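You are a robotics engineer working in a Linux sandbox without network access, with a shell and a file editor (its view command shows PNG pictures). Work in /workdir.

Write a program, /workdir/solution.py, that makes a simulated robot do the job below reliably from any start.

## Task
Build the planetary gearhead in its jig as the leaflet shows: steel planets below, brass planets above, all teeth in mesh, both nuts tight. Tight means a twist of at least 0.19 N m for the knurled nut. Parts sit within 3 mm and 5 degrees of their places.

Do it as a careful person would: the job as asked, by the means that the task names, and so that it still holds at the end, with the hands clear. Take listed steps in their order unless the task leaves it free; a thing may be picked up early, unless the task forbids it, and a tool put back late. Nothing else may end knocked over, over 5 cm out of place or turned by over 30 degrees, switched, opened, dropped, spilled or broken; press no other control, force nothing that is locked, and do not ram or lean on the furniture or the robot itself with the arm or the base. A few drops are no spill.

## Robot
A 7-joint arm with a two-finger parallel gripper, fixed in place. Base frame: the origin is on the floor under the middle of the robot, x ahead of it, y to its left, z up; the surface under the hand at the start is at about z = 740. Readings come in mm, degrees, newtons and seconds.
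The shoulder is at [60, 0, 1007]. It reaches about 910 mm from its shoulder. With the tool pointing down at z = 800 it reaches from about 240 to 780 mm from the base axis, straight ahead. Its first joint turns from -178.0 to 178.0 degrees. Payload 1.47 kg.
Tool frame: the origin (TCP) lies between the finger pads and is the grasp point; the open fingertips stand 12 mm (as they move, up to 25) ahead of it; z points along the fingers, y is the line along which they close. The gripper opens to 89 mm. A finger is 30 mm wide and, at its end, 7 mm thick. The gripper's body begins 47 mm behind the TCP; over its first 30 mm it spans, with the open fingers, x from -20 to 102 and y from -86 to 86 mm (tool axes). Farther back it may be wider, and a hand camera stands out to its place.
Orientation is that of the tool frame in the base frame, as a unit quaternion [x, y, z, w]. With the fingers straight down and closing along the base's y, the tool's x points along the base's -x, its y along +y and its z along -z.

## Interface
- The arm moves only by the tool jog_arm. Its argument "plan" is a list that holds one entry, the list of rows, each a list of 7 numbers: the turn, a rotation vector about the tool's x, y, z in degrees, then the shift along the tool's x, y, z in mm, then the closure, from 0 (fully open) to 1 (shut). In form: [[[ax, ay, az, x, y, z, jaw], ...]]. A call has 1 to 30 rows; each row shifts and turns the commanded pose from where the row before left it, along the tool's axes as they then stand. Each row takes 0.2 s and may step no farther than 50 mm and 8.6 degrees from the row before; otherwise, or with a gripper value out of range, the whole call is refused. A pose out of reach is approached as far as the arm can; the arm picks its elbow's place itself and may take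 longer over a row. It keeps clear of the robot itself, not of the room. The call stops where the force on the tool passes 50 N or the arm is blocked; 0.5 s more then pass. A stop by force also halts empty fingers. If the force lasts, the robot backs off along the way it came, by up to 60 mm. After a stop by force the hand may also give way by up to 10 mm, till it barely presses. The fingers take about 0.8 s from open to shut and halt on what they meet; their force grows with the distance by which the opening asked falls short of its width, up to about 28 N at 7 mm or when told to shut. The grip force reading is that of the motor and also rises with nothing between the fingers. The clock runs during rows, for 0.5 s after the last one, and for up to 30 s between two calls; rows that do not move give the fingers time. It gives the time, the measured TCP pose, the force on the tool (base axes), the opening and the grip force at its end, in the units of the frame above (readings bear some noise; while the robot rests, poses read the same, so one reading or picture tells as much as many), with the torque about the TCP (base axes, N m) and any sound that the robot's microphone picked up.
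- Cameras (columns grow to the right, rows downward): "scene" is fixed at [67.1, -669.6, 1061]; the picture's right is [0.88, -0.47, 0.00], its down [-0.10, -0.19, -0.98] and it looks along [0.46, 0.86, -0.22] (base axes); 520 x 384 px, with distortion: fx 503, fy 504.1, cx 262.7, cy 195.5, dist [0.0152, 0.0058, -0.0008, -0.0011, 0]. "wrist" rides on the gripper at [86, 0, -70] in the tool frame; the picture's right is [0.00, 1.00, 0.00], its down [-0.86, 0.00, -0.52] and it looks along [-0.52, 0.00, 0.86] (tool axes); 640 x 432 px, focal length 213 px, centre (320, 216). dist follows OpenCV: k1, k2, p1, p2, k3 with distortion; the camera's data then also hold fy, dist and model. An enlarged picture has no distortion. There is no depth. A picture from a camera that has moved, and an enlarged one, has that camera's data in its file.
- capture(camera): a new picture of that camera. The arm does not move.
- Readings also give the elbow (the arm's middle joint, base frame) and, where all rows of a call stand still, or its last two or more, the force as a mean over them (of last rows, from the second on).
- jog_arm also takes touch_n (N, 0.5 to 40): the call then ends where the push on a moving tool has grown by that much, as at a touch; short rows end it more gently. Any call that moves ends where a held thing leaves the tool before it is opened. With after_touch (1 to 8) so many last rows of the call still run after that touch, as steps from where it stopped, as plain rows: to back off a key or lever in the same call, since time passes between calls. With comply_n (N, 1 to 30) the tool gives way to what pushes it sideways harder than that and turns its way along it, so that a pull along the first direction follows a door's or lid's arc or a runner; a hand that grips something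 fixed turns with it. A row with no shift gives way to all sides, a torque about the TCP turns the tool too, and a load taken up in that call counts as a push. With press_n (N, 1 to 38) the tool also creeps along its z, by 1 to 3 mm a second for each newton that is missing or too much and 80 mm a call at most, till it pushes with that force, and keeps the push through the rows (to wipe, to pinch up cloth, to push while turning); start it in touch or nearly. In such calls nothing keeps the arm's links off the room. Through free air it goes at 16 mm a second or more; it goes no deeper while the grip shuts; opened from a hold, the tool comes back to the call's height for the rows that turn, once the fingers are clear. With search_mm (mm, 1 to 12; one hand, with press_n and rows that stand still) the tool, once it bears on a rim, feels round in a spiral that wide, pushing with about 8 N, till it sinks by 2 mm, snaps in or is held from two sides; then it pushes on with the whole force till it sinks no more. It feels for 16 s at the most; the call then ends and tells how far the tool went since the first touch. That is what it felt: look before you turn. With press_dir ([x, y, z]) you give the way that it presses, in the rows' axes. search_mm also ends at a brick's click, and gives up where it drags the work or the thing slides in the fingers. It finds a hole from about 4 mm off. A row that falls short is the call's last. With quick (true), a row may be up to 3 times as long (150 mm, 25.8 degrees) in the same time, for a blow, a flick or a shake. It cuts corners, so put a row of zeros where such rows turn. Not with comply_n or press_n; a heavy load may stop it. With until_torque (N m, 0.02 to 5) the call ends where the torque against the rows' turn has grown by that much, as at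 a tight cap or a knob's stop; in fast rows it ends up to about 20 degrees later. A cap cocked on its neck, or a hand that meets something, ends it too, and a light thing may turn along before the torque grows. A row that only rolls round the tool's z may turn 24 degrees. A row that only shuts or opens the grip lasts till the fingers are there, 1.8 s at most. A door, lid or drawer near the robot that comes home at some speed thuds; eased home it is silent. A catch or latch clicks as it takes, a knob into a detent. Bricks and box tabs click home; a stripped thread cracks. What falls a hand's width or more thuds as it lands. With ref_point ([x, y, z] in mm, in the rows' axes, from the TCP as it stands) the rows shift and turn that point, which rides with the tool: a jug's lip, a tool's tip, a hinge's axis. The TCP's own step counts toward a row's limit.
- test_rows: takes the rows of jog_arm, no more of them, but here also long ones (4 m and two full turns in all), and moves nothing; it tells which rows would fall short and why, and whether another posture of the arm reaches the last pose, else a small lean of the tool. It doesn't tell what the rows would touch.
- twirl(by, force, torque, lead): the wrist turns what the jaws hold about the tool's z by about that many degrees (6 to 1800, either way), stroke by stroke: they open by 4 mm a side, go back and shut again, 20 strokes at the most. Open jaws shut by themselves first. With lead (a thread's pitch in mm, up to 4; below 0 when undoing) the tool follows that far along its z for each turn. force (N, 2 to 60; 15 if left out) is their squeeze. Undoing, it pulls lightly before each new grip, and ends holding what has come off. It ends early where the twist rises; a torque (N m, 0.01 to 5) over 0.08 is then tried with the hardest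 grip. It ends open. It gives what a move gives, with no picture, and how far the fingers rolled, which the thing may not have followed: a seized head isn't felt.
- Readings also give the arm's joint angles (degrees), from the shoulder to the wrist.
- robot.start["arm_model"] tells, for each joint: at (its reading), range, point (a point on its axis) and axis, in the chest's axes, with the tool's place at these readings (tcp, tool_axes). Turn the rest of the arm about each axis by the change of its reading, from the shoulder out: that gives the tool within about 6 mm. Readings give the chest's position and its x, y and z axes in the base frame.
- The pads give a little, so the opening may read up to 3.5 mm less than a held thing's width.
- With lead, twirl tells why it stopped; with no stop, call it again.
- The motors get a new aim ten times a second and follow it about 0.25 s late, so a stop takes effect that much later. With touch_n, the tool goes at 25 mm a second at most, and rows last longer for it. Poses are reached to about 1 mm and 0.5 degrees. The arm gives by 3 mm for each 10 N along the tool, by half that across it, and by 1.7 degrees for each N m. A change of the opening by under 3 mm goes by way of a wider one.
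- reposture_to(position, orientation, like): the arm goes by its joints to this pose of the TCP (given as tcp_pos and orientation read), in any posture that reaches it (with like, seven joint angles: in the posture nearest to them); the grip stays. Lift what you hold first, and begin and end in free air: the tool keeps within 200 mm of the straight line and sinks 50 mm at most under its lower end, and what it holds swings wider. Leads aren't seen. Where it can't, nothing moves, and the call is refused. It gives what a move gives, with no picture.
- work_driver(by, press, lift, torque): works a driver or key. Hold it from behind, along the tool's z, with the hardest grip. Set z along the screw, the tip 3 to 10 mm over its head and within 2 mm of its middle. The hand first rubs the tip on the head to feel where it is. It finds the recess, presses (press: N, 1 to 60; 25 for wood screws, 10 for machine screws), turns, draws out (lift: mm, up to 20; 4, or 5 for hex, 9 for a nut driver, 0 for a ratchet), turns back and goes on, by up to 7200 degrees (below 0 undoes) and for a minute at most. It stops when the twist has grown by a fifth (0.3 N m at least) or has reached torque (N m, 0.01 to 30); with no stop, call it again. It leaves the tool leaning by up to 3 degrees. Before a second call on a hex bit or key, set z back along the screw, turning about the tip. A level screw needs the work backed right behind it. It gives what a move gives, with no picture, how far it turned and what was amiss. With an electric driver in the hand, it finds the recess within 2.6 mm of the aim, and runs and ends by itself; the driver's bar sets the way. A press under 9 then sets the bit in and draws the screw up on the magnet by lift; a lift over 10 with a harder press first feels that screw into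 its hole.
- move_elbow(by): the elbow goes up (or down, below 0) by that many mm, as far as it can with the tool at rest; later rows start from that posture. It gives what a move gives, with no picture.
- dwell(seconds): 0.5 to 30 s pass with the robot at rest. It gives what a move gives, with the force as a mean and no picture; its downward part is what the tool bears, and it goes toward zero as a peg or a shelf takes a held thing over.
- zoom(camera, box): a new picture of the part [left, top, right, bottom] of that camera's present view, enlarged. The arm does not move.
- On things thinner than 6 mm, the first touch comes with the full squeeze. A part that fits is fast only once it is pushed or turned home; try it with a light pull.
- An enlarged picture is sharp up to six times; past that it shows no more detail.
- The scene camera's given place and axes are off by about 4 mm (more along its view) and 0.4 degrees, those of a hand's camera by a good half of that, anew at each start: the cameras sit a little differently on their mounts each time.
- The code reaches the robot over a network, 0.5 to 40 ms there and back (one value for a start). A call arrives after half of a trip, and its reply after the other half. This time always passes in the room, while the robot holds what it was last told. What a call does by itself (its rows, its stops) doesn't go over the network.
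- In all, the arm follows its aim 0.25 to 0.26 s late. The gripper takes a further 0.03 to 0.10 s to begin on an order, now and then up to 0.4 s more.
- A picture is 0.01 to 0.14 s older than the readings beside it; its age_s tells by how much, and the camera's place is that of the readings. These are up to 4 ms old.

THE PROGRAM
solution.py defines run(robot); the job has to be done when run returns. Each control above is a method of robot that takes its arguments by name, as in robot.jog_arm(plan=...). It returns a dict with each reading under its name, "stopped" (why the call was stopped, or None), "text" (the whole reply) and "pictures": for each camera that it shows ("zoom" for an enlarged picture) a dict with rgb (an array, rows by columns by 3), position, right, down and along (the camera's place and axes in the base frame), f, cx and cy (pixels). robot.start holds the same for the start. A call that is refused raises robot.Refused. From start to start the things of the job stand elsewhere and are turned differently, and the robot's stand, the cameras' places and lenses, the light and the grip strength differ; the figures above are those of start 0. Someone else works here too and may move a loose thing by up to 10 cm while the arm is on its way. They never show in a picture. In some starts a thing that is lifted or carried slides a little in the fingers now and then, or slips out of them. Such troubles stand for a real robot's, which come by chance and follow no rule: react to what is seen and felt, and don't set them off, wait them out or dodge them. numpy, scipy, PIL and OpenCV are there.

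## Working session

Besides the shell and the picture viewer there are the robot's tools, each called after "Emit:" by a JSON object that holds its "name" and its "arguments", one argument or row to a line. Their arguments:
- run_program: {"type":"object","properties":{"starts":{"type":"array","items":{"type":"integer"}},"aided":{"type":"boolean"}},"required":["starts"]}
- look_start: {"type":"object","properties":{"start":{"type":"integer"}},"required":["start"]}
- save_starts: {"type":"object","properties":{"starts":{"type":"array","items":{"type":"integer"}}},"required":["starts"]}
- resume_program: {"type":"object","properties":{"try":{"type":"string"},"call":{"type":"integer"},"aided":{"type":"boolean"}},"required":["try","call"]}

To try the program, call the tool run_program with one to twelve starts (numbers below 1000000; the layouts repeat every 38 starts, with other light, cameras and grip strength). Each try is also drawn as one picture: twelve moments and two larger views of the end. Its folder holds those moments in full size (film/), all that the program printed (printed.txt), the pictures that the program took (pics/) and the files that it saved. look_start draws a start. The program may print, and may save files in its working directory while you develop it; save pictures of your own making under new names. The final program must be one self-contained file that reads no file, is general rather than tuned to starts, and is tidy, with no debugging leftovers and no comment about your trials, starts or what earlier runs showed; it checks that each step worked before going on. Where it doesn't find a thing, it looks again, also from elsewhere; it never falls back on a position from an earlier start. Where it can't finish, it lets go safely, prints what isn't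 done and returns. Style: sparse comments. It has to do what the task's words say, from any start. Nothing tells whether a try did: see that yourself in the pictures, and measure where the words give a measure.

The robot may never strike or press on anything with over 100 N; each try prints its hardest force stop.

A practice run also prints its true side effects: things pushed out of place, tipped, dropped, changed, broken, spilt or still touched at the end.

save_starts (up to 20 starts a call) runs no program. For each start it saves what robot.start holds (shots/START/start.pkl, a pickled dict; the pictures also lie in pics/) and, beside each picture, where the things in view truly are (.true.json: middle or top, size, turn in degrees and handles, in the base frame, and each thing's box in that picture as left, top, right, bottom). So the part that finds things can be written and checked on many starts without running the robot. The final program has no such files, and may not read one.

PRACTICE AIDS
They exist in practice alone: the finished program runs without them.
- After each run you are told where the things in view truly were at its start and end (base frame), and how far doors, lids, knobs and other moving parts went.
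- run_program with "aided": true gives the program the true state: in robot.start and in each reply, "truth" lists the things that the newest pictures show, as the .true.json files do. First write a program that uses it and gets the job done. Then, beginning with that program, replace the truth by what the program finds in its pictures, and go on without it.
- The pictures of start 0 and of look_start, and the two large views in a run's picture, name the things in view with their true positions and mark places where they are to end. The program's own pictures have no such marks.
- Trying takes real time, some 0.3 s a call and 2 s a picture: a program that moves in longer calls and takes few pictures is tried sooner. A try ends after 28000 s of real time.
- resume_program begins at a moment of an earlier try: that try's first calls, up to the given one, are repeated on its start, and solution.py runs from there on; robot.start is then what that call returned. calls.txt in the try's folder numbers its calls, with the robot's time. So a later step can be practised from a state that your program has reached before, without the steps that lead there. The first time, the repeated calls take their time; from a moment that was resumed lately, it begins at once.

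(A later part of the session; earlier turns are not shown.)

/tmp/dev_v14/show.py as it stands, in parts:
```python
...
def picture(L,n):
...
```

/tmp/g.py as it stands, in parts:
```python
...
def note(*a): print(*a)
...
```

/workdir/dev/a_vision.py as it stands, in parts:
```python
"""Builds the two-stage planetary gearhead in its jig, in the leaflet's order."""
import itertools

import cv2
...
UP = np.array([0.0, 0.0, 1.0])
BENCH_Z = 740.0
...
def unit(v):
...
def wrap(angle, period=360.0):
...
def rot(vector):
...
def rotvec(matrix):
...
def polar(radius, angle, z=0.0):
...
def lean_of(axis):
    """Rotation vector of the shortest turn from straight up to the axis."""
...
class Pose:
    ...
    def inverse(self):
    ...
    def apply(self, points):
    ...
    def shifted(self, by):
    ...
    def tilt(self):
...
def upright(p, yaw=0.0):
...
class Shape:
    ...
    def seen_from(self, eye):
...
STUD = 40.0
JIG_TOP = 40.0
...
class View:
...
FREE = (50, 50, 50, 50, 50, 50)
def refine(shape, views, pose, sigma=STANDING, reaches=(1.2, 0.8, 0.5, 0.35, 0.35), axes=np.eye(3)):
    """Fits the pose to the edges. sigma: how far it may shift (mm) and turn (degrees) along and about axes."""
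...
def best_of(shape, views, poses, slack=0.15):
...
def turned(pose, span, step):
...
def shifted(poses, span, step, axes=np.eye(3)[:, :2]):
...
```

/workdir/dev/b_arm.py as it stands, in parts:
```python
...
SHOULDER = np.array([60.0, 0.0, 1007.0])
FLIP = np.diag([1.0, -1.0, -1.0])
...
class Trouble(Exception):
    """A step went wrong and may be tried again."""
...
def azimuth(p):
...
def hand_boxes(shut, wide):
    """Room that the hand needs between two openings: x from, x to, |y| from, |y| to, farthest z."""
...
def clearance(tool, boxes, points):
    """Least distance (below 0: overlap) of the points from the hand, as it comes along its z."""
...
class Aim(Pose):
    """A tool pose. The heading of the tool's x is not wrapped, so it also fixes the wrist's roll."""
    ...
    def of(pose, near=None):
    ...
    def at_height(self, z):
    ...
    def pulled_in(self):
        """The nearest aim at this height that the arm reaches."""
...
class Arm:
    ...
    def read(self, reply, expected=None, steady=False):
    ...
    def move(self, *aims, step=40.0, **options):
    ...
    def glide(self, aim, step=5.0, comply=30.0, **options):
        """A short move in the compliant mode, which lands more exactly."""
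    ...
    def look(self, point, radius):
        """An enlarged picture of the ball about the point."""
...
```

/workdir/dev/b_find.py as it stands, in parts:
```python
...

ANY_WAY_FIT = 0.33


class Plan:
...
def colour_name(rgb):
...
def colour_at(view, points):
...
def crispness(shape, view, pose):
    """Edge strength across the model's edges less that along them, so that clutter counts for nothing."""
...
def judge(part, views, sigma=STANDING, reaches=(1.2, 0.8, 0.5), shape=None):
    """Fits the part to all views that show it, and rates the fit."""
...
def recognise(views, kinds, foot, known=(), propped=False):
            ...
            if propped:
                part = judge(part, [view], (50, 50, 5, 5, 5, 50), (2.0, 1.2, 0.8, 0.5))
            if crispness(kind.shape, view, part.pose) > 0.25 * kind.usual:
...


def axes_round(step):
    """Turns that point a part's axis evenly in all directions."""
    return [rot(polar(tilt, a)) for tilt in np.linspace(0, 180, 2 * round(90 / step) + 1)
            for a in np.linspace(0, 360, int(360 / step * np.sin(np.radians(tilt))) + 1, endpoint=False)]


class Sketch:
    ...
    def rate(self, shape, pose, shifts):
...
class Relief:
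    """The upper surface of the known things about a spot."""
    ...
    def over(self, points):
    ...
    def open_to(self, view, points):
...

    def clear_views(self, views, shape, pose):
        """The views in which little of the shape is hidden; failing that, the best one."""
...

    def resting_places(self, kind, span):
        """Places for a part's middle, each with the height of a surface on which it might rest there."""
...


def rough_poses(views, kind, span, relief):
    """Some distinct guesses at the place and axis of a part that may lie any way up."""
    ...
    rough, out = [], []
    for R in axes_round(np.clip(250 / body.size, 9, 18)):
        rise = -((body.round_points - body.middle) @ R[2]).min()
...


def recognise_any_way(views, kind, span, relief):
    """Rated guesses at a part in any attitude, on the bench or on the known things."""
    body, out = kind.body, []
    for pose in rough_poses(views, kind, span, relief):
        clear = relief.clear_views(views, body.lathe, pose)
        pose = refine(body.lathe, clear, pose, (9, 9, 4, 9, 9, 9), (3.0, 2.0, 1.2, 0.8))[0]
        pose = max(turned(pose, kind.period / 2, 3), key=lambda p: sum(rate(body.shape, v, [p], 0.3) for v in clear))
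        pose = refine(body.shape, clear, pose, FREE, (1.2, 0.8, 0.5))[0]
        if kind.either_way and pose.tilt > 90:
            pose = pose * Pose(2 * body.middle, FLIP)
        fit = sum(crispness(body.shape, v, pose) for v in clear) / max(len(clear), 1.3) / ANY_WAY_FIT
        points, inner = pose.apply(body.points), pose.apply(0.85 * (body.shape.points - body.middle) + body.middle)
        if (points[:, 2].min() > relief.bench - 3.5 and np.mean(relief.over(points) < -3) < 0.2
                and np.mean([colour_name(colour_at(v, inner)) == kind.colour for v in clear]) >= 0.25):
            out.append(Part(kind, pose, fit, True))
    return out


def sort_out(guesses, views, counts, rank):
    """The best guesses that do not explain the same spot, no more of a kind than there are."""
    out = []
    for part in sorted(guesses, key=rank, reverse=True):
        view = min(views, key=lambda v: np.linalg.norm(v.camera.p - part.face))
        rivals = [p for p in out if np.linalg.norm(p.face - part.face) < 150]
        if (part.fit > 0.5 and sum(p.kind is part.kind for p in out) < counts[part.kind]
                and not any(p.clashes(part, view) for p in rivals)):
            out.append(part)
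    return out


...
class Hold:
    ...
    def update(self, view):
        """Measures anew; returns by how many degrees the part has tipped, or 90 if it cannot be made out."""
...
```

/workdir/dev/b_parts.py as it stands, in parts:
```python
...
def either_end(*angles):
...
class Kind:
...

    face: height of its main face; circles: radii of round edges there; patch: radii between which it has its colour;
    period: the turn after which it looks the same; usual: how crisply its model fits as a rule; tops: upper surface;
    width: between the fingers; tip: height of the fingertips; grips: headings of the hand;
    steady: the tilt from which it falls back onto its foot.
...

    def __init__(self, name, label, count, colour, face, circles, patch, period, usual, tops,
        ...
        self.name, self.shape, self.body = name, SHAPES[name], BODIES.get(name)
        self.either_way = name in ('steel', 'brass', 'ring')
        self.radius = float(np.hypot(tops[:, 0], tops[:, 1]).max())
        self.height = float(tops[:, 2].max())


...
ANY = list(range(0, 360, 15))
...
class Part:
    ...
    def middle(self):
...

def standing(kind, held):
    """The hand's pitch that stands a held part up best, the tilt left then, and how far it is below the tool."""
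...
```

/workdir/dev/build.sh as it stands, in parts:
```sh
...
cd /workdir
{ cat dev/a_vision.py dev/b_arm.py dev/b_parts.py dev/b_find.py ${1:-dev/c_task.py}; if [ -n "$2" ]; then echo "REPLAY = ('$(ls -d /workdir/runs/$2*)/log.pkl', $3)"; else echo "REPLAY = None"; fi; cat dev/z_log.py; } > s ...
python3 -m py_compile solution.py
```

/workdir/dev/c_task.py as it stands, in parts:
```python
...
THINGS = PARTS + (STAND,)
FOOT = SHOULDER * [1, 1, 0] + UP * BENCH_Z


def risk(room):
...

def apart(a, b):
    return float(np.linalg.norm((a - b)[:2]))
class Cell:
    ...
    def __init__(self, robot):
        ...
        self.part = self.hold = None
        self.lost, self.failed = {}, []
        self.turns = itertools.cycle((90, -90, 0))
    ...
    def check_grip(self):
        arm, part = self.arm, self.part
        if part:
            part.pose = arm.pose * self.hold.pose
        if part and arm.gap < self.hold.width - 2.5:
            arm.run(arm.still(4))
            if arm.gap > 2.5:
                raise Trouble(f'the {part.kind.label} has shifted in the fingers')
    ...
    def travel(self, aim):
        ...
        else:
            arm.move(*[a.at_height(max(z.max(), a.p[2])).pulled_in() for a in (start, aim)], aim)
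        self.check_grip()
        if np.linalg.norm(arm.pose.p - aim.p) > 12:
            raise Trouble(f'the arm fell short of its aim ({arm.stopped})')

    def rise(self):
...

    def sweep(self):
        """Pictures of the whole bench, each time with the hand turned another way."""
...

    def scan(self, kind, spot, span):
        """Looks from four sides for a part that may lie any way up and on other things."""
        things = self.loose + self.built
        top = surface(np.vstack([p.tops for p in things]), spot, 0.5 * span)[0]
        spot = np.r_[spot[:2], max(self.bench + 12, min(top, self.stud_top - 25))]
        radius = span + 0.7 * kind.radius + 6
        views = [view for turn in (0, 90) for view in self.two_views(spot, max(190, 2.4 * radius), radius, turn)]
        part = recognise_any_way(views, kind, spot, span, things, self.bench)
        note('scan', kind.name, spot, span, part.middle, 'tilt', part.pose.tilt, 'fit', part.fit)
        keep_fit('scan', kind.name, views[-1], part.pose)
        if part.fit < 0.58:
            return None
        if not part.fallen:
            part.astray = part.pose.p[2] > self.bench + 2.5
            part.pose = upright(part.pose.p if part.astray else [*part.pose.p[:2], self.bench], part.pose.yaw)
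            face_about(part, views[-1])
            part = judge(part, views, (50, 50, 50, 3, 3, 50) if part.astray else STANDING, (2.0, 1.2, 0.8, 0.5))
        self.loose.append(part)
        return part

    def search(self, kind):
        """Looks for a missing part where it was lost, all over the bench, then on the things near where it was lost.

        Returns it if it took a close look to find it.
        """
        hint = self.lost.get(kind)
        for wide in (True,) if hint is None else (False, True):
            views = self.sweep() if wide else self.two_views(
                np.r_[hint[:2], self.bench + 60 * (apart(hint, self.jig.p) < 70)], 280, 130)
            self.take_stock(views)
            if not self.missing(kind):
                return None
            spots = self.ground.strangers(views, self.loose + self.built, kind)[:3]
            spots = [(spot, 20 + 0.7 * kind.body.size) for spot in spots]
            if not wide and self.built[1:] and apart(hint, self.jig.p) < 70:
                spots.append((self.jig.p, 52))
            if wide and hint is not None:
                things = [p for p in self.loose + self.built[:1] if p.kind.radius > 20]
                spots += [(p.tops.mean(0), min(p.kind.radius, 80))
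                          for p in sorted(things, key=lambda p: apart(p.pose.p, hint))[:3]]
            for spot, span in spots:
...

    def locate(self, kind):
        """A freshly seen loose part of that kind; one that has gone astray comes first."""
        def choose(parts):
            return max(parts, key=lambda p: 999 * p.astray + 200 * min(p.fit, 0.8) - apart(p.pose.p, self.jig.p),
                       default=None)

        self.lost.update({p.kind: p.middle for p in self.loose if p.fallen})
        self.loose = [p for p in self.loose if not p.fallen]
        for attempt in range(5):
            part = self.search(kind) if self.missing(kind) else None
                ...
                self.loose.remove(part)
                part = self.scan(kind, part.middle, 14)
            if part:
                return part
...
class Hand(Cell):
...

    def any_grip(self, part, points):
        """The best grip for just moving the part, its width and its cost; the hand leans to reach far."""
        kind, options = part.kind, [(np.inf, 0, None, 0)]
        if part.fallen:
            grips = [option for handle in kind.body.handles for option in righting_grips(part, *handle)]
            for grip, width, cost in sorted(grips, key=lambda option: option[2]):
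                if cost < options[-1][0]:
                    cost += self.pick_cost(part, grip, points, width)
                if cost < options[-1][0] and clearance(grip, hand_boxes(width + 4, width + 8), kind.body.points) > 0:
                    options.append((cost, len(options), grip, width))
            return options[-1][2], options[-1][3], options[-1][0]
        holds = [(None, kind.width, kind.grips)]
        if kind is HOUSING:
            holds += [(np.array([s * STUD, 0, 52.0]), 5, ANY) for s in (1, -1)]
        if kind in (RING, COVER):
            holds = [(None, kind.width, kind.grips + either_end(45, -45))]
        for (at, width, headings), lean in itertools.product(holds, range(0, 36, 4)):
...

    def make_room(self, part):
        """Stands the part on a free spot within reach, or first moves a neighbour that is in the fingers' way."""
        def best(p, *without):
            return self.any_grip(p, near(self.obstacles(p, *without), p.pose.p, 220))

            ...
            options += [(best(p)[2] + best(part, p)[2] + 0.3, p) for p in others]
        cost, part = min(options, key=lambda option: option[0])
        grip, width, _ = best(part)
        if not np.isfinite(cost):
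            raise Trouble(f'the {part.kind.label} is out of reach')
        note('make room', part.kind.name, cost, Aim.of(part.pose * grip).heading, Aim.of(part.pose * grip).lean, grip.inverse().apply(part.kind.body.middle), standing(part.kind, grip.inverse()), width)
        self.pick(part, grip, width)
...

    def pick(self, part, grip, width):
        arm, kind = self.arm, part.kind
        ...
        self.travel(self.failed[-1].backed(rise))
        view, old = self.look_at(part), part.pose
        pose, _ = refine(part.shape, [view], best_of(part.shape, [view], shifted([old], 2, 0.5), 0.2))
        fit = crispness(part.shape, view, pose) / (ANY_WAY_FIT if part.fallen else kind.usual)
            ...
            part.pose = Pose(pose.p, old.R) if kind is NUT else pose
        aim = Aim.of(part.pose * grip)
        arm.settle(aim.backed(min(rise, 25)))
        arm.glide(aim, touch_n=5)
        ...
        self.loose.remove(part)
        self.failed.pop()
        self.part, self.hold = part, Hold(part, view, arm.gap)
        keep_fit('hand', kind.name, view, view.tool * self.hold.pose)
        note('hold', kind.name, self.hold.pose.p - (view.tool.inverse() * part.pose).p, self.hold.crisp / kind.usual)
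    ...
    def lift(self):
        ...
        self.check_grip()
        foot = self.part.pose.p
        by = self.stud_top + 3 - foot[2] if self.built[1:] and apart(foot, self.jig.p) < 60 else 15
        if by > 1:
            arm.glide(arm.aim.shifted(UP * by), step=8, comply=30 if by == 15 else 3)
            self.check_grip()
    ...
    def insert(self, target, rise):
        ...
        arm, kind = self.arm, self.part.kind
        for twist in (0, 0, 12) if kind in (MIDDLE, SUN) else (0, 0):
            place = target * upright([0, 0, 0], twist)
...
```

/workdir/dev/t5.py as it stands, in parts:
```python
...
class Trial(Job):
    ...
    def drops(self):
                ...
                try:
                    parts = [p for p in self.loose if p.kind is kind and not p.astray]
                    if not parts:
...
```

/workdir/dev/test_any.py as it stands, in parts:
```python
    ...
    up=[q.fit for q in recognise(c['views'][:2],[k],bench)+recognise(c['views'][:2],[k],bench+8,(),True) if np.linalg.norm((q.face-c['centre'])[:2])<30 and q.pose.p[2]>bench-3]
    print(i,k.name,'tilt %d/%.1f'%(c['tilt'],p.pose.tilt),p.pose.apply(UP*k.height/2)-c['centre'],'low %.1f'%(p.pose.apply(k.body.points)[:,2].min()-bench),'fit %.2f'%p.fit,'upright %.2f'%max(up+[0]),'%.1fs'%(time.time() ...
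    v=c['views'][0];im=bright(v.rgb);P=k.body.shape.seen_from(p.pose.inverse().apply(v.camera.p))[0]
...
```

View /tmp/a.png

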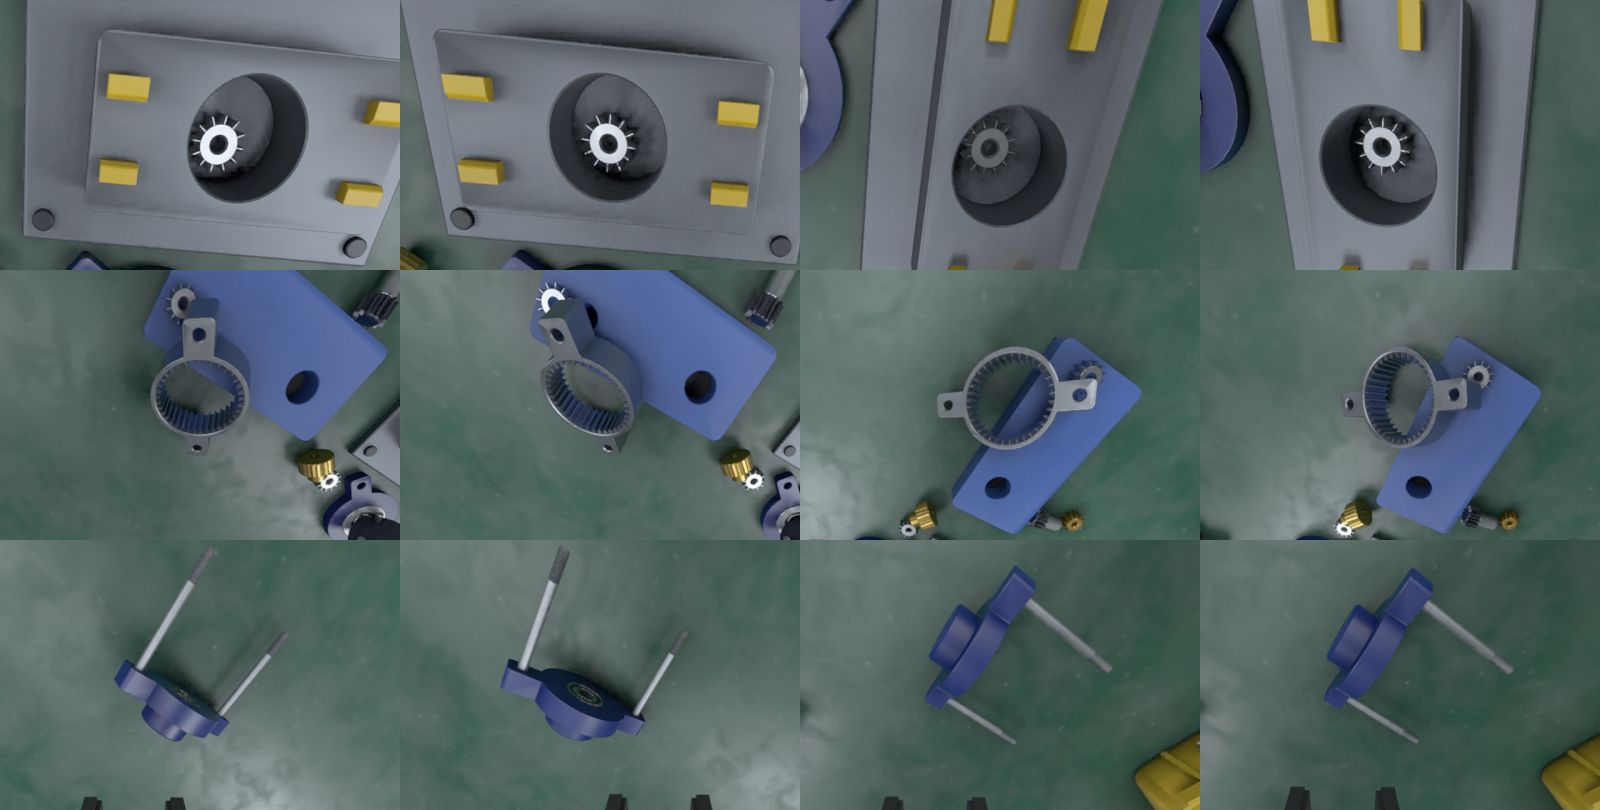

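```bash
cd /workdir; python3 - <<'E'
f='dev/b_find.py'
s=open(f).read()
a=s.index('def recognise_any_way(');b=s.index('def sort_out(')
s=s[:a]+'''def recognise_any_way(views, kind, span, relief):
    """The best guess at a part in any attitude, on the bench or on the known things."""
    body = kind.body

    def fitted(pose):
        clear = relief.clear_views(views, body.lathe, pose)
        pose = refine(body.lathe, clear, pose, (9, 9, 4, 9, 9, 9), (3.0, 2.0, 1.2, 0.8))[0]
        pose = max(turned(pose, kind.period / 2, 3), key=lambda p: sum(rate(body.shape, v, [p], 0.3) for v in clear))
        pose = refine(body.shape, clear, pose, FREE, (1.2, 0.8, 0.5))[0]
        if kind.either_way and pose.tilt > 90:
            pose = pose * Pose(2 * body.middle, FLIP)
        fit = sum(crispness(body.shape, v, pose) for v in clear) / max(len(clear), 1.3) / ANY_WAY_FIT
        points, inner = pose.apply(body.points), pose.apply(0.85 * (body.shape.points - body.middle) + body.middle)
        possible = (points[:, 2].min() > relief.bench - 3.5 and np.mean(relief.over(points) < -3) < 0.2
                    and np.mean([colour_name(colour_at(v, inner)) == kind.colour for v in clear]) >= 0.25)
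        return Part(kind, pose, fit * possible, True)

    def best(parts):
        return max(parts, key=lambda p: p.fit * (1 if p.fallen else 1.15))

    part = best(map(fitted, rough_poses(views, kind, span, relief)))
    for _ in range(2 * (0.3 < part.fit < 0.8)):
        part = best([part] + [fitted(part.pose.shifted(by)) for by in np.vstack([np.eye(3), -np.eye(3)]) * 3.5])
    return part


'''+s[b:]
open(f,'w').write(s)
s=open('dev/test_any.py').read()
import re
s=re.sub(r'p=max\(recognise_any_way.*','p=recognise_any_way(c["views"],k,26,Relief(things,spot,bench))',s)
open('dev/test_any.py','w').write(s)
E
cat > /tmp/j6.py <<'E'
exec(open('/workdir/dev/lib.py').read())
L,F=loadrun('017_start6')
f=[f for f in F if f[0]=='scan' and f[2]==282][0]
v0=View(picture(L,282),np.zeros(6));m=v0.told.inverse()*Pose(f[3],f[4]);mount=np.r_[m.p,rotvec(m.R)]
views=[View(picture(L,n),mount) for n in (276,278,280,282)]
placed={}
for g in F:
    if g[0]=='placed' and g[2]<258: placed[(g[1],round(g[5][0]/6),round(g[5][1]/6))]=Part(KINDS[g[1]],Pose(g[5],g[6]))
things=list(placed.values());h=things[0].pose
things.append(Part(JIG,upright(h.p-UP*26,h.yaw)));bench=h.p[2]-26
print([p.kind.name for p in things],h.p)
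t=time.time();R=Relief(things,np.r_[h.p[:2],835.],bench)
p=recognise_any_way(views,BRASS,70,R);print(p.middle,p.pose.tilt,p.fit,time.time()-t)
true=upright([603.5,77,bench+8]);print(len(R.clear_views(views,BRASS.body.lathe,true)))
cv2.imwrite('/tmp/r.png',cv2.resize(((R.heights-bench)*2.5).clip(0,255).astype('u1'),None,fx=4,fy=4,interpolation=0))
E
(OMP_NUM_THREADS=1 timeout 500 python3 dev/test_any.py 28 26 0 2 13 > /tmp/e0.txt 2>&1 &) ; OMP_NUM_THREADS=1 timeout 500 python3 /tmp/j6.py; sleep 100; cat /tmp/e0.txt
```

```text
['housing', 'output', 'steel', 'steel', 'steel', 'ring', 'middle', 'jig'] [640.54 100.12 766.46]
[604.78  75.75 755.1 ] 16.36752550297036 0.6881331337252803 38.36349415779114
1
28 ring tilt 29/17.1 [ 0.14 -0.59 -4.71] low 7.2 fit 0.60 upright 0.00 108.0s
26 steel tilt 0/77.6 [-31.21  -6.89  52.34] low 55.9 fit 0.45 upright 1.56 9.7s
0 sun tilt 101/92.1 [ 0.65 -0.42 -2.91] low -3.2 fit 0.83 upright 0.00 13.5s
```

```bash
cd /workdir; cat > /tmp/k.py <<'E'
src=open('/workdir/dev/test_any.py').read().split('for i in sel:')[0]
exec(src)
i=28;c=C[i];k=c['kind'];things=things_of(c);bench=things[0].pose.p[2]
spot=c['centre']+np.r_[np.random.default_rng(i).uniform(-14,14,2),0];spot[2]=bench+12
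R=Relief(things,spot,bench);views=c['views'];body=k.body
print([(p.kind.name,p.pose.p) for p in things if np.linalg.norm(p.pose.p-spot)<150], c['centre'],bench)
P=rough_poses(views,k,26,R)
for pose in P:
    cl=R.clear_views(views,body.lathe,pose)
    q=refine(body.lathe, cl, pose, (9, 9, 4, 9, 9, 9), (3.0, 2.0, 1.2, 0.8))
    print(pose.apply(body.middle)-c['centre'],lean_of(pose.R[:,2]),len(cl),'->',q[0].apply(body.middle)-c['centre'],lean_of(q[0].R[:,2]),q[1])
best=[]
for a in range(0,360,30):
    Rm=rot(polar(30,a));pose=Pose(c['centre']-Rm@body.middle,Rm)
    q=refine(body.lathe, views, pose, (9, 9, 4, 9, 9, 9), (3.0, 2.0, 1.2, 0.8));best.append(q)
pose=max(best,key=lambda q:q[1])[0]
pose = max(turned(pose, 90, 3), key=lambda p: sum(rate(body.shape, v, [p], 0.3) for v in views))
pose,s = refine(body.shape, views, pose, FREE, (1.2, 0.8, 0.5))
print('true',pose.apply(body.middle)-c['centre'],lean_of(pose.R[:,2]),s,[crispness(body.shape,v,pose)/.33 for v in views],'low',pose.apply(body.points)[:,2].min()-bench,'round low',pose.apply(body.round_points)[:,2].min()-bench,np.mean(R.over(pose.apply(body.points))<-3))
E
OMP_NUM_THREADS=1 timeout 500 python3 /tmp/k.py; cat /tmp/e0.txt
```

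```text
[('steel', array([504.7, 303.2, 764. ])), ('brass', array([597.7, 207.2, 740. ])), ('stand', array([506.7, 208.2, 740. ]))] [471.7 267.2 771. ] 740.093500367707
[-0.15  0.78 -0.8 ] [-12.63 152.48   0.  ] 4 -> [ 0.59  0.36 -0.03] [ -1.56 148.29   0.  ] 0.3652264748188898
[-0.15  0.78 -0.81] [  6.63 -26.17   0.  ] 4 -> [ 0.57  0.38 -0.05] [  0.57 -31.7    0.  ] 0.37078222641121683
[1.85 0.78 9.32] [ -0. -36.   0.] 4 -> [1.82 0.91 5.93] [ -0.35 -35.51   0.  ] 0.22496631311484339
[ 1.85 -1.22 -4.49] [  19.53 -160.82    0.  ] 4 -> [ 1.89 -1.23 -6.53] [  27.02 -164.21    0.  ] 0.16280426318003757
[1.85 0.78 9.32] [  0. 144.  -0.] 4 -> [1.74 0.94 5.78] [  1.83 144.51  -0.  ] 0.2300992139258239
[ 1.85 -1.22 -4.49] [-6.38 16.83  0.  ] 4 -> [ 1.86 -1.06 -6.35] [-6.15 13.77  0.  ] 0.18633215275880813
[-0.15 -1.22 -4.49] [-13.47 -11.94   0.  ] 4 -> [ 0.58 -0.77 -3.76] [ -7.36 -20.67   0.  ] 0.2073118419793011
[ 1.85 -1.22 -4.5 ] [143.44  75.29  -0.  ] 4 -> [ 2.11 -1.16 -4.71] [149.65  59.64  -0.  ] 0.1645625107856233
[ 1.85  0.78 -0.8 ] [-26.63   4.44   0.  ] 4 -> [ 1.89  0.46 -2.1 ] [-25.11   1.72   0.  ] 0.14650455132020426
[ 1.85 -1.22 -4.5 ] [15.94  8.37 -0.  ] 4 -> [ 1.61 -1.4  -6.66] [13.97  8.28 -0.  ] 0.18435299855491868
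[-2.15  0.78 -2.21] [ -7.28 -44.41   0.  ] 4 -> [-1.91  1.26 -0.78] [ -5.42 -43.49   0.  ] 0.16009378368662755
[-0.15 -3.22 -7.8 ] [-103.62  112.57    0.  ] 4 -> [ 0.16 -2.77 -7.11] [-82.17 128.28   0.  ] 0.1858220060849265
true [0.54 0.35 0.01] [  0.47 -31.31   0.  ] 0.3527706896830344 [1.1906122501659768, 1.231973067573879, 1.3294226844031531, 1.2080928867827605] low -1.1509057450346063 round low 6.244724731524798 0.0
28 ring tilt 29/17.1 [ 0.14 -0.59 -4.71] low 7.2 fit 0.60 upright 0.00 108.0s
26 steel tilt 0/77.6 [-31.21  -6.89  52.34] low 55.9 fit 0.45 upright 1.56 9.7s
0 sun tilt 101/92.1 [ 0.65 -0.42 -2.91] low -3.2 fit 0.83 upright 0.00 13.5s
2 steel tilt 180/1.8 [0.14 0.4  0.04] low -0.1 fit 0.70 upright 1.58 10.1s
13 sun tilt 101/92.0 [ 1.03  0.41 -0.02] low -0.2 fit 0.87 upright 0.00 10.8s
```

```bash
cd /workdir; python3 - <<'E'
def sub(f,a,b):
    s=open(f).read();assert s.count(a)==1,(f,a,s.count(a));open(f,'w').write(s.replace(a,b))
f='dev/b_find.py'
s=open(f).read()
a=s.index('def recognise_any_way(');b=s.index('def sort_out(')
s=s[:a]+'''def recognise_any_way(views, kind, span, relief):
    """Rated guesses at a part in any attitude, on the bench or on the known things."""
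    body, out = kind.body, []
    inner = body.shape.points - 1.5 * unit(body.shape.points - body.middle)
    for pose in rough_poses(views, kind, span, relief):
        clear = relief.clear_views(views, body.lathe, pose)
        pose = refine(body.lathe, clear, pose, (9, 9, 4, 9, 9, 9), (3.0, 2.0, 1.2, 0.8))[0]
        pose = max(turned(pose, kind.period / 2, 3), key=lambda p: sum(rate(body.shape, v, [p], 0.3) for v in clear))
        pose = refine(body.shape, clear, pose, FREE, (1.2, 0.8, 0.5))[0]
        if kind.either_way and pose.tilt > 90:
            pose = pose * Pose(2 * body.middle, FLIP)
        part = Part(kind, pose, sum(crispness(body.shape, v, pose) for v in clear) / max(len(clear), 1.3) / ANY_WAY_FIT, True)
        if pose.tilt < 20:
            erect = judge(Part(kind, upright(part.middle - body.middle, pose.yaw), astray=True), clear, PROPPED, (2.0, 1.2, 0.8, 0.5))
            part = erect if erect.fit > part.fit and not erect.fallen else part
        points = part.pose.apply(body.points)
        if (points[:, 2].min() > relief.bench - 3.5 and np.mean(relief.over(points) < -3) < 0.2
                and np.mean([colour_name(colour_at(v, part.pose.apply(inner))) == kind.colour for v in clear]) >= 0.25):
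            out.append(part)
    return out


'''+s[b:]
s=s.replace("ANY_WAY_FIT = 0.33\n","ANY_WAY_FIT = 0.33\nPROPPED = (50, 50, 5, 5, 5, 50)\n").replace("judge(part, [view], (50, 50, 5, 5, 5, 50), (2.0","judge(part, [view], PROPPED, (2.0")
open(f,'w').write(s)
s=open('dev/test_any.py').read()
import re
s=re.sub(r'p=recognise_any_way.*','G=sorted(recognise_any_way(c["views"],k,26,Relief(things,spot,bench)),key=lambda p:-p.fit)+[Part(k,Pose(spot),0.)];p=G[0];other=max([0]+[g.fit for g in G if np.linalg.norm(g.middle-p.middle)>8])',s).replace("'upright %.2f'%max(up+[0])","'other %.2f'%other")
s=re.sub(r'    up=\[.*\n','',s)
open('dev/test_any.py','w').write(s)
E
sed -i 's/p=recognise_any_way(views,BRASS,70,R);/G=sorted(recognise_any_way(views,BRASS,70,R),key=lambda p:-p.fit);p=G[0];print([(g.middle,round(g.fit,2)) for g in G[:4]]);/' /tmp/j6.py
(OMP_NUM_THREADS=1 timeout 560 python3 dev/test_any.py 0 2 4 6 8 10 14 16 18 22 24 26 28 > /tmp/e0.txt 2>&1 &) ; OMP_NUM_THREADS=1 timeout 200 python3 /tmp/j6.py; OMP_NUM_THREADS=1 timeout 400 python3 dev/test_any.py 1 3 5 7 9 11 13 15 17 19 21 23 25 27 > /tmp/e1.txt 2>&1; sleep 30; cat /tmp/e0.txt /tmp/e1.txt | sort -n
```

```text
['housing', 'output', 'steel', 'steel', 'steel', 'ring', 'middle', 'jig'] [640.54 100.12 766.46]
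[(array([603.34,  75.16, 753.12]), np.float64(0.99)), (array([603.37,  75.13, 753.04]), np.float64(0.98)), (array([603.38,  74.91, 756.62]), 0.36), (array([603.04,  75.27, 752.13]), 0.36)]
[603.34  75.16 753.12] 0.9553191099361433 0.9868383211363491 39.055790185928345
1
0 sun tilt 101/94.0 [-0.26  1.77 -0.96] low -1.2 fit 0.69 other 0.43 11.7s
1 output tilt 0/0.9 [0.39 0.37 0.91] low 24.7 fit 1.26 other 0.52 38.6s
2 steel tilt 180/0.2 [-0.03  0.32  0.04] low 0.1 fit 1.53 other 0.00 7.9s
3 nut tilt 89/88.4 [0.26 0.39 0.01] low 0.5 fit 0.98 other 0.71 9.2s
4 middle tilt 180/178.0 [ 0.44  0.13 -1.6 ] low -1.7 fit 0.98 other 0.75 25.8s
5 brass tilt 89/83.1 [ 0.4  -0.01  1.73] low 1.6 fit 0.95 other 0.00 7.9s
6 steel tilt 0/18.6 [-26.53  -0.02  -0.7 ] low 20.8 fit 0.66 other 0.00 7.8s
7 brass tilt 89/85.5 [ 0.51  0.38 -1.29] low -1.2 fit 0.92 other 0.00 6.7s
8 nut tilt 180/179.1 [-0.38  0.23 -0.04] low -0.4 fit 1.07 other 0.00 11.2s
9 steel tilt 180/0.1 [-0.1  -0.03  0.02] low 0.1 fit 1.51 other 0.00 6.6s
10 brass tilt 180/0.3 [ 0.29 -0.07  0.55] low 0.6 fit 1.34 other 0.00 9.4s
11 cover tilt 23/22.9 [0.58 0.48 0.46] low 0.1 fit 1.34 other 0.59 46.9s
13 sun tilt 101/92.0 [ 1.03  0.41 -0.02] low -0.2 fit 0.87 other 0.45 11.4s
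14 output tilt 85/85.0 [-0.03 -0.4  -0.13] low -0.4 fit 1.01 other 0.50 36.0s
15 steel tilt 89/89.7 [ 0.63 -0.61 -0.35] low 0.3 fit 1.00 other 0.00 7.0s
16 nut tilt 180/179.7 [0.04 0.11 0.17] low 0.1 fit 1.00 other 0.00 9.5s
17 nut tilt 89/88.6 [ 0.17  0.05 -0.05] low 0.7 fit 0.99 other 0.00 8.7s
18 steel tilt 89/88.7 [ 0.3   0.3  -0.24] low 0.4 fit 0.93 other 0.00 7.0s
19 brass tilt 180/0.6 [ 0.69 -0.06  0.66] low 0.9 fit 1.33 other 0.00 7.7s
21 sun tilt 101/98.4 [-0.94  0.64  0.94] low 1.1 fit 0.83 other 0.41 14.3s
22 output tilt 72/71.9 [ 0.35 -0.01  0.29] low 8.6 fit 0.93 other 0.45 47.9s
23 steel tilt 0/0.4 [-0.52  0.09  0.67] low 24.8 fit 1.46 other 0.00 8.0s
24 nut tilt 89/87.2 [-0.03 -0.44  0.67] low 1.3 fit 1.00 other 0.00 8.9s
25 middle tilt 134/130.7 [0.15 0.01 0.44] low -0.7 fit 0.85 other 0.46 23.2s
26 steel tilt 0/77.6 [-31.21  -6.89  52.34] low 55.9 fit 0.45 other 0.45 7.3s
27 nut tilt 180/179.3 [-0.74  0.22  0.11] low -0.1 fit 1.09 other 0.00 10.2s
```

```bash
cd /workdir; python3 - <<'E'
def sub(f,a,b):
    s=open(f).read();assert s.count(a)==1,(f,a,s.count(a));open(f,'w').write(s.replace(a,b))
f='dev/b_find.py'
sub(f,'''        if (points[:, 2].min() > relief.bench - 3.5 and np.mean(relief.over(points) < -3) < 0.2
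                and np.mean([colour_name(colour_at(v, part.pose.apply(inner))) == kind.colour for v in clear]) >= 0.25):
            out.append(part)''','''        colours = [colour_name(colour_at(v, part.pose.apply(inner))) for v in clear]
        # Steel mirrors the blue and green around it.
        coloured = kind.colour in colours or (kind.colour == 'grey' and 'brass' not in colours and part.fit > 0.8)
        if coloured and points[:, 2].min() > relief.bench - 3.5 and np.mean(relief.over(points) < -3) < 0.2:
            out.append(part)''')
E
cat /tmp/e0.txt | tail -1; OMP_NUM_THREADS=1 timeout 400 python3 dev/test_any.py 6 2 23 15 18
```

```text
28 ring tilt 29/31.3 [0.5  0.37 0.05] low -1.1 fit 1.27 other 0.00 95.0s
6 steel tilt 0/0.7 [0.49 0.16 0.76] low 24.8 fit 1.50 other 0.66 7.2s
2 steel tilt 180/0.2 [-0.03  0.32  0.04] low 0.1 fit 1.53 other 0.00 6.8s
23 steel tilt 0/0.4 [-0.52  0.09  0.67] low 24.8 fit 1.46 other 0.00 6.6s
15 steel tilt 89/89.7 [ 0.63 -0.61 -0.35] low 0.3 fit 1.00 other 0.00 6.5s
18 steel tilt 89/88.7 [ 0.3   0.3  -0.24] low 0.4 fit 0.93 other 0.00 6.3s
```

```bash
cd /workdir; python3 - <<'E'
def sub(f,a,b):
    s=open(f).read();assert s.count(a)==1,(f,a,s.count(a));open(f,'w').write(s.replace(a,b))
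def between(f,a,b,new):
    s=open(f).read();i=s.index(a);j=s.index(b,i);open(f,'w').write(s[:i]+new+s[j:])
f='dev/b_find.py'
sub(f,"ANY_WAY_FIT = 0.33\nPROPPED","PROPPED")
sub(f,"/ max(len(clear), 1.3) / ANY_WAY_FIT, True)","/ max(len(clear), 1.3) / kind.any_way, True)")
sub(f,'''def axes_round(step):
    """Turns that point a part's axis evenly in all directions."""
    return [rot(polar(tilt, a)) for tilt in np.linspace(0, 180, 2 * round(90 / step) + 1)''','''def axes_round(step, widest):
    """Turns that point a part's axis evenly in all directions, up to the widest tilt."""
    return [rot(polar(tilt, a)) for tilt in np.linspace(0, widest, widest // 90 * round(90 / step) + 1)''')
sub(f,"axes_round(np.clip(250 / body.size, 9, 18))","axes_round(np.clip(250 / body.size, 9, 18), 90 if kind.either_way else 180)")
f='dev/b_parts.py'
sub(f,"        self.either_way = name in ('steel', 'brass', 'ring')\n","        self.either_way, self.any_way = name in ('steel', 'brass', 'ring'), min(usual, 0.33)\n")
sub(f,"usual: how crisply its model fits as a rule; tops: upper surface;\n    width:","usual, any_way: how crisply its models fit as a rule;\n    tops: upper surface; width:")

f='dev/c_task.py'
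sub(f,'''def apart(a, b):''','''def with_walls(points):
    """The points of upper surfaces, and more beneath them."""
    cells = [np.unique(np.round(points[points[:, 2] > z + 2, :2] / 3), axis=0) * 3 for z in WALL_LEVELS]
    return np.vstack([points] + [np.c_[xy, np.full(len(xy), z)] for xy, z in zip(cells, WALL_LEVELS)])


def apart(a, b):''')
sub(f,"FOOT = SHOULDER * [1, 1, 0] + UP * BENCH_Z\n","FOOT = SHOULDER * [1, 1, 0] + UP * BENCH_Z\nWALL_LEVELS = BENCH_Z + np.arange(4, 130, 10)\n")
sub(f,"self.lost, self.failed = {}, []","self.lost, self.failed, self.mirages = {}, [], []")
sub(f,'''            arm.move(*[a.at_height(max(z.max(), a.p[2])).pulled_in() for a in (start, aim)], aim)
        self.check_grip()
''','''            arm.move(*[a.at_height(max(z.max(), a.p[2])).pulled_in() for a in (start, aim)], aim)
            if 'left the tool' in arm.stopped:
                return self.travel(aim)
        self.check_grip()
''')
sub(f,'''    def sweep(self):''','''    def four_views(self, point, radius):
        """Beside the jig they are taken from over its corners, so that the stack hides little."""
        height = max(190, 2.4 * radius)
        if apart(point, self.jig.p) > 70:
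            return self.two_views(point, height, radius) + self.two_views(point, height, radius, 90)
        views, out = [], max(0.22 * height, 0.8 * radius)
        first = azimuth(point) + 90 + wrap(self.jig.yaw - azimuth(point) - 90, 90)
        for heading in sorted((first, first - 180), key=lambda h: abs(h - self.arm.aim.heading)):
            for side in (out, -out):
                self.view_from(point, heading, height, out, side)
                views.append(self.arm.look(point, radius))
        return views

    def sweep(self):''')
between(f,'    def scan(self','    def locate(self','''    def scan(self, kind, spot, span):
        """Guesses, the best first, at a part that may lie any way up and on other things."""
        views, out = self.four_views(spot, span + 0.7 * kind.radius + 6), []
        guesses = recognise_any_way(views, kind, span, Relief(self.loose + self.built, spot, self.bench))
        for part in guesses:
            part.fit -= 0.2 * sum(k is kind and np.linalg.norm(at - part.middle) < 8 for k, at in self.mirages)
        for part in sorted(guesses, key=lambda p: -p.fit):
            if part.fit > 0.45 and all(np.linalg.norm(p.middle - part.middle) > 10 for p in out):
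                standing_free = not part.fallen and part.pose.p[2] < self.bench + 2.5
                erect = Part(kind, upright([*part.pose.p[:2], self.bench], part.pose.yaw))
                out.append(Part(kind, judge(erect, views).pose, part.fit) if standing_free else part)
        note('scan', kind.name, spot, span, *['| %s tilt %d fit %.2f' % (p.middle, p.pose.tilt, p.fit) for p in out[:4]])
        for part in out[:1]:
            keep_fit('scan', kind.name, views[-1], part.pose)
        return out[:3]

    def likely_spots(self, kind, views, wide):
        """Where to scan, and how widely: at strangers on the bench, and on big things near where the part was lost."""
        hint, widest = self.lost.get(kind), 80 - 0.9 * kind.body.size
        strangers = self.ground.strangers(views, self.loose + self.built, kind)[:3]
        spots = [(spot, 20 + 0.7 * kind.body.size) for spot in strangers]
        if hint is not None and apart(hint, self.jig.p) < (250 if wide else 110):
            spots.insert(0 if apart(hint, self.jig.p) < 60 and not wide else len(spots), (self.jig.p + UP * 45, widest))
        if hint is not None and wide:
            things = sorted((p for p in self.loose if p.kind.radius > 20), key=lambda p: apart(p.pose.p, hint))
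            spots += [(p.tops.mean(0), min(p.kind.radius, widest)) for p in things[:3]]
        return spots

    def search(self, kind):
        """Looks for a missing part where it was lost, then all over the bench; returns it if only a scan finds it."""
        hint, found = self.lost.get(kind), []
        for wide in (True,) if hint is None else (False, True):
            views = self.sweep() if wide else self.two_views(
                np.r_[hint[:2], self.bench + 60 * (apart(hint, self.jig.p) < 70)], 280, 130)
            self.take_stock(views)
            if not self.missing(kind):
                return None
            spots = self.likely_spots(kind, views, wide)
            while spots:
                spot, span = spots.pop(0)
                guesses = self.scan(kind, spot, span)
                if span > 45:
                    spots[:0] = [(p.middle, 14) for p in guesses]
                    continue
                found += guesses[:1]
                if guesses and guesses[0].fit > 0.75:
                    return self.adopt(guesses)
        return self.adopt(found)

    def adopt(self, guesses):
        part = max((p for p in guesses if p.fit > 0.58), key=lambda p: p.fit, default=None)
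        self.loose += [part] if part else []
        return part

''')
sub(f,"part = self.scan(kind, part.middle, 14)\n","part = self.adopt(self.scan(kind, part.middle, 14))\n")
sub(f,'''        self.lost.update({p.kind: p.middle for p in self.loose if p.fallen})
        self.loose = [p for p in self.loose if not p.fallen]
''','''        unsure = [p for p in self.loose if p.kind is kind and (p.astray or p.fallen)]
        self.lost.update({kind: p.middle for p in unsure})
        self.loose = [p for p in self.loose if p not in unsure]
''')
sub(f,'''            return max(parts, key=lambda p: 999 * p.astray + 200 * min(p.fit, 0.8) - apart(p.pose.p, self.jig.p),
                       default=None)''','''            return max(parts, key=lambda p: 200 * min(p.fit, 0.8) - apart(p.pose.p, self.jig.p), default=None)''')
sub(f,'''            if not self.missing(kind):
                self.lost.pop(kind, None)
            if part:
                return part
''','''            if part:
                return part
            if not self.missing(kind):
                self.lost.pop(kind, None)
''')
between(f,'    def any_grip(self','    def make_room(self','''    def any_grip(self, part, points):
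        """The best grip for just moving the part, its width and its cost; the hand leans to reach far."""
        kind, best, points = part.kind, (None, 0, np.inf), with_walls(points)
        for grip, width, cost in [] if part.fallen else upright_grips(part):
            stud = [part.pose.apply([-np.sign(grip.p[0]) * STUD, 0, 95])] * (width < kind.width)
            cost += self.pick_cost(part, grip, np.vstack([points, *stud]), width)
            best = min(best, (grip, width, cost), key=lambda option: option[2])
        grips = [option for handle in kind.body.handles for option in righting_grips(part, *handle)] if part.astray else []
        for grip, width, cost in sorted(grips, key=lambda option: option[2]):
            if cost < best[2]:
                cost += self.pick_cost(part, grip, points, width)
            if cost < best[2] and clearance(grip, hand_boxes(width + 4, width + 8), kind.body.points) > 0:
                best = grip, width, cost
        return best

''')
sub(f,'''        cost, part = min(options, key=lambda option: option[0])
        grip, width, _ = best(part)
        if not np.isfinite(cost):
            raise Trouble(f'the {part.kind.label} is out of reach')
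''','''        part = min(options, key=lambda option: option[0])[1]
        grip, width, cost = best(part)
        if cost > 6:
            self.mirages.append((part.kind, part.middle))
            raise Trouble(f'the fingers cannot get at the {part.kind.label}')
''')
sub(f,'''        def best(p, *without):
''','''        @functools.lru_cache(None)
        def best(p, *without):
''')
sub('dev/a_vision.py','import itertools\n','import functools\nimport itertools\n')
between(f,'        view, old = self.look_at(part), part.pose\n        pose, _ = refine','        aim = Aim.of(part.pose * grip)\n        arm.settle','''        self.confirm(part)
''')
sub(f,'''    def pick(self, part, grip, width):''','''    def confirm(self, part):
        """A last look from just above, unless the stack hides the part from there."""
        kind, view = part.kind, self.look_at(part)
        if part.astray and Relief(self.built, part.middle, self.bench).open_share(view, part.shape, part.pose) < 0.75:
            return
        pose, _ = refine(part.shape, [view], best_of(part.shape, [view], shifted([part.pose], 2, 0.5), 0.2))
        fit = crispness(part.shape, view, pose) / (kind.any_way if part.fallen else kind.usual)
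        keep_fit('before', kind.name, view, pose)
        note('before', kind.name, pose.p, pose.p - part.pose.p, wrap(pose.yaw - part.pose.yaw), 'fit', fit)
        if fit < 0.4:
            self.mirages += [(kind, part.middle)] * part.astray
            raise Trouble(f'the {kind.label} is no longer where it was')
        if not part.fallen:
            part.pose = Pose(pose.p, part.pose.R) if kind is NUT else pose

    def pick(self, part, grip, width):''')
sub(f,'''        self.failed.pop()
''','''        self.failed.pop()
        self.lost.pop(kind, None)
''')
sub(f,'''        foot = self.part.pose.p
        by = ''','''        foot = self.part.pose.p
        if 20 < apart(foot, self.jig.p) < 60 and self.part.middle[2] < self.bench + JIG_TOP:
            arm.glide(arm.aim.shifted(UP * 4 + 7 * unit((foot - self.jig.p) * [1, 1, 0])), comply=3)
        by = ''')
sub(f,"            if not part.fallen:\n                grip, turned_target","            if not part.astray:\n                grip, turned_target")
sub(f,'''        if not part.fallen:
            part = Part(part.kind, upright([*part.pose.p[:2], self.bench], part.pose.yaw))
        self.loose.append(part)''','''        erect = upright([*part.pose.p[:2], self.bench], part.pose.yaw)
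        self.loose.append(Part(part.kind, part.pose, astray=True) if part.fallen else Part(part.kind, erect))''')
sub(f,"(p.astray or p.fallen)]","p.astray]")
sub(f,"        for twist in (0, 0, 12) if kind in (MIDDLE, SUN) else (0, 0):","        for twist in {MIDDLE: (0, 0, 12), SUN: (0, 0, 12), RING: (0, 0.5, -0.5)}.get(kind, (0, 0)):")
f='dev/b_find.py'
between(f,'    def clear_views(','    def resting_places','''    def open_share(self, view, shape, pose):
        return self.open_to(view, pose.apply(shape.seen_from(pose.inverse().apply(view.camera.p))[0])).mean()

    def clear_views(self, views, shape, pose):
        """The views in which little of the shape is hidden; failing that, the best one."""
        shares = [self.open_share(view, shape, pose) for view in views]
        return [view for view, share in zip(views, shares) if share >= min(0.75, max(shares))]

''')
f='dev/b_parts.py'
sub(f,'''def standing(kind, held):''','''def upright_grips(part):
    """Grips on a standing part, with their width and a cost for leaning the hand outward."""
    kind = part.kind
    holds = [(None, kind.width, kind.grips + either_end(45, -45) * (kind in (RING, COVER)))]
    holds += [(np.array([s * STUD, 0, 52.0]), 5, ANY) for s in (1, -1) if kind is HOUSING]
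    for (at, width, headings), lean in itertools.product(holds, range(0, 36, 4)):
        for heading in headings:
            outward = abs(wrap(part.pose.yaw + heading - azimuth(part.pose.p))) <= 65
            if not lean or (outward and (kind is not HOUSING or at is not None)):
                yield grip_of(kind, heading, 0, lean, at, width), width, 0.01 * lean


def standing(kind, held):''')
E
grep -n "ANY_WAY_FIT" dev/*.py; dev/build.sh; python3 dev/undef.py; sed -n '/def locate/,/def free_spots/p' dev/c_task.py;  sed -n '/def put/,/def stage/p' dev/c_task.py
```

```text
    def locate(self, kind):
        """A freshly seen loose part of that kind; one that has gone astray comes first."""
        def choose(parts):
            return max(parts, key=lambda p: 200 * min(p.fit, 0.8) - apart(p.pose.p, self.jig.p), default=None)

        unsure = [p for p in self.loose if p.kind is kind and p.astray]
        self.lost.update({kind: p.middle for p in unsure})
        self.loose = [p for p in self.loose if p not in unsure]
        for attempt in range(5):
            part = self.search(kind) if self.missing(kind) else None
            if part:
                return part
            if not self.missing(kind):
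                self.lost.pop(kind, None)
            part = choose([p for p in self.loose if p.kind is kind])
            if not part:
                continue
            views = self.two_views(part.pose.p, 250, 85, 70 * (attempt > 0))
            self.ground.add(views)
            self.take_stock(views)
            part = choose([p for p in self.loose if p.kind is kind and all(shows(v, p) for v in views)])
            if part and part.fit < 0.75:
                self.loose.remove(part)
                part = self.adopt(self.scan(kind, part.middle, 14))
            if part:
                return part
        raise Lost(f'no {kind.label} was found')

    def free_spots(self, part):
    def put(self, kind, place, rise, slack=6):
        """Fetches a part and puts it where place() says."""
        for attempt in range(7):
            try:
                if attempt and self.carrier and kind not in (COVER, NUT) and kind not in self.lost:
                    self.measure_stage(self.view_stack(self.carrier.face[2] + 12, 90))
                target = self.fetch(kind, place(), slack)
                self.insert(target, rise)
                screwed = kind is NUT and self.screw(target, 4)
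                self.built.append(self.release(slack))
                self.lost[kind] = self.built[-1].middle
                try:
                    part = Part(kind, target) if screwed else self.inspect(kind, target)
                finally:
                    self.built.pop()
                if part:
                    del self.lost[kind]
                    self.built.append(part)
                    return part
                note('TROUBLE not seen in place')
            except (Trouble, ValueError) as trouble:
                note('TROUBLE', repr(trouble), __import__('traceback').format_exc() if isinstance(trouble, ValueError) else '')
                self.robot.capture(camera='scene')
                self.recover()
        raise Lost(f'the {kind.label} is not in its place')

    def stage(self, carrier, kind):
```

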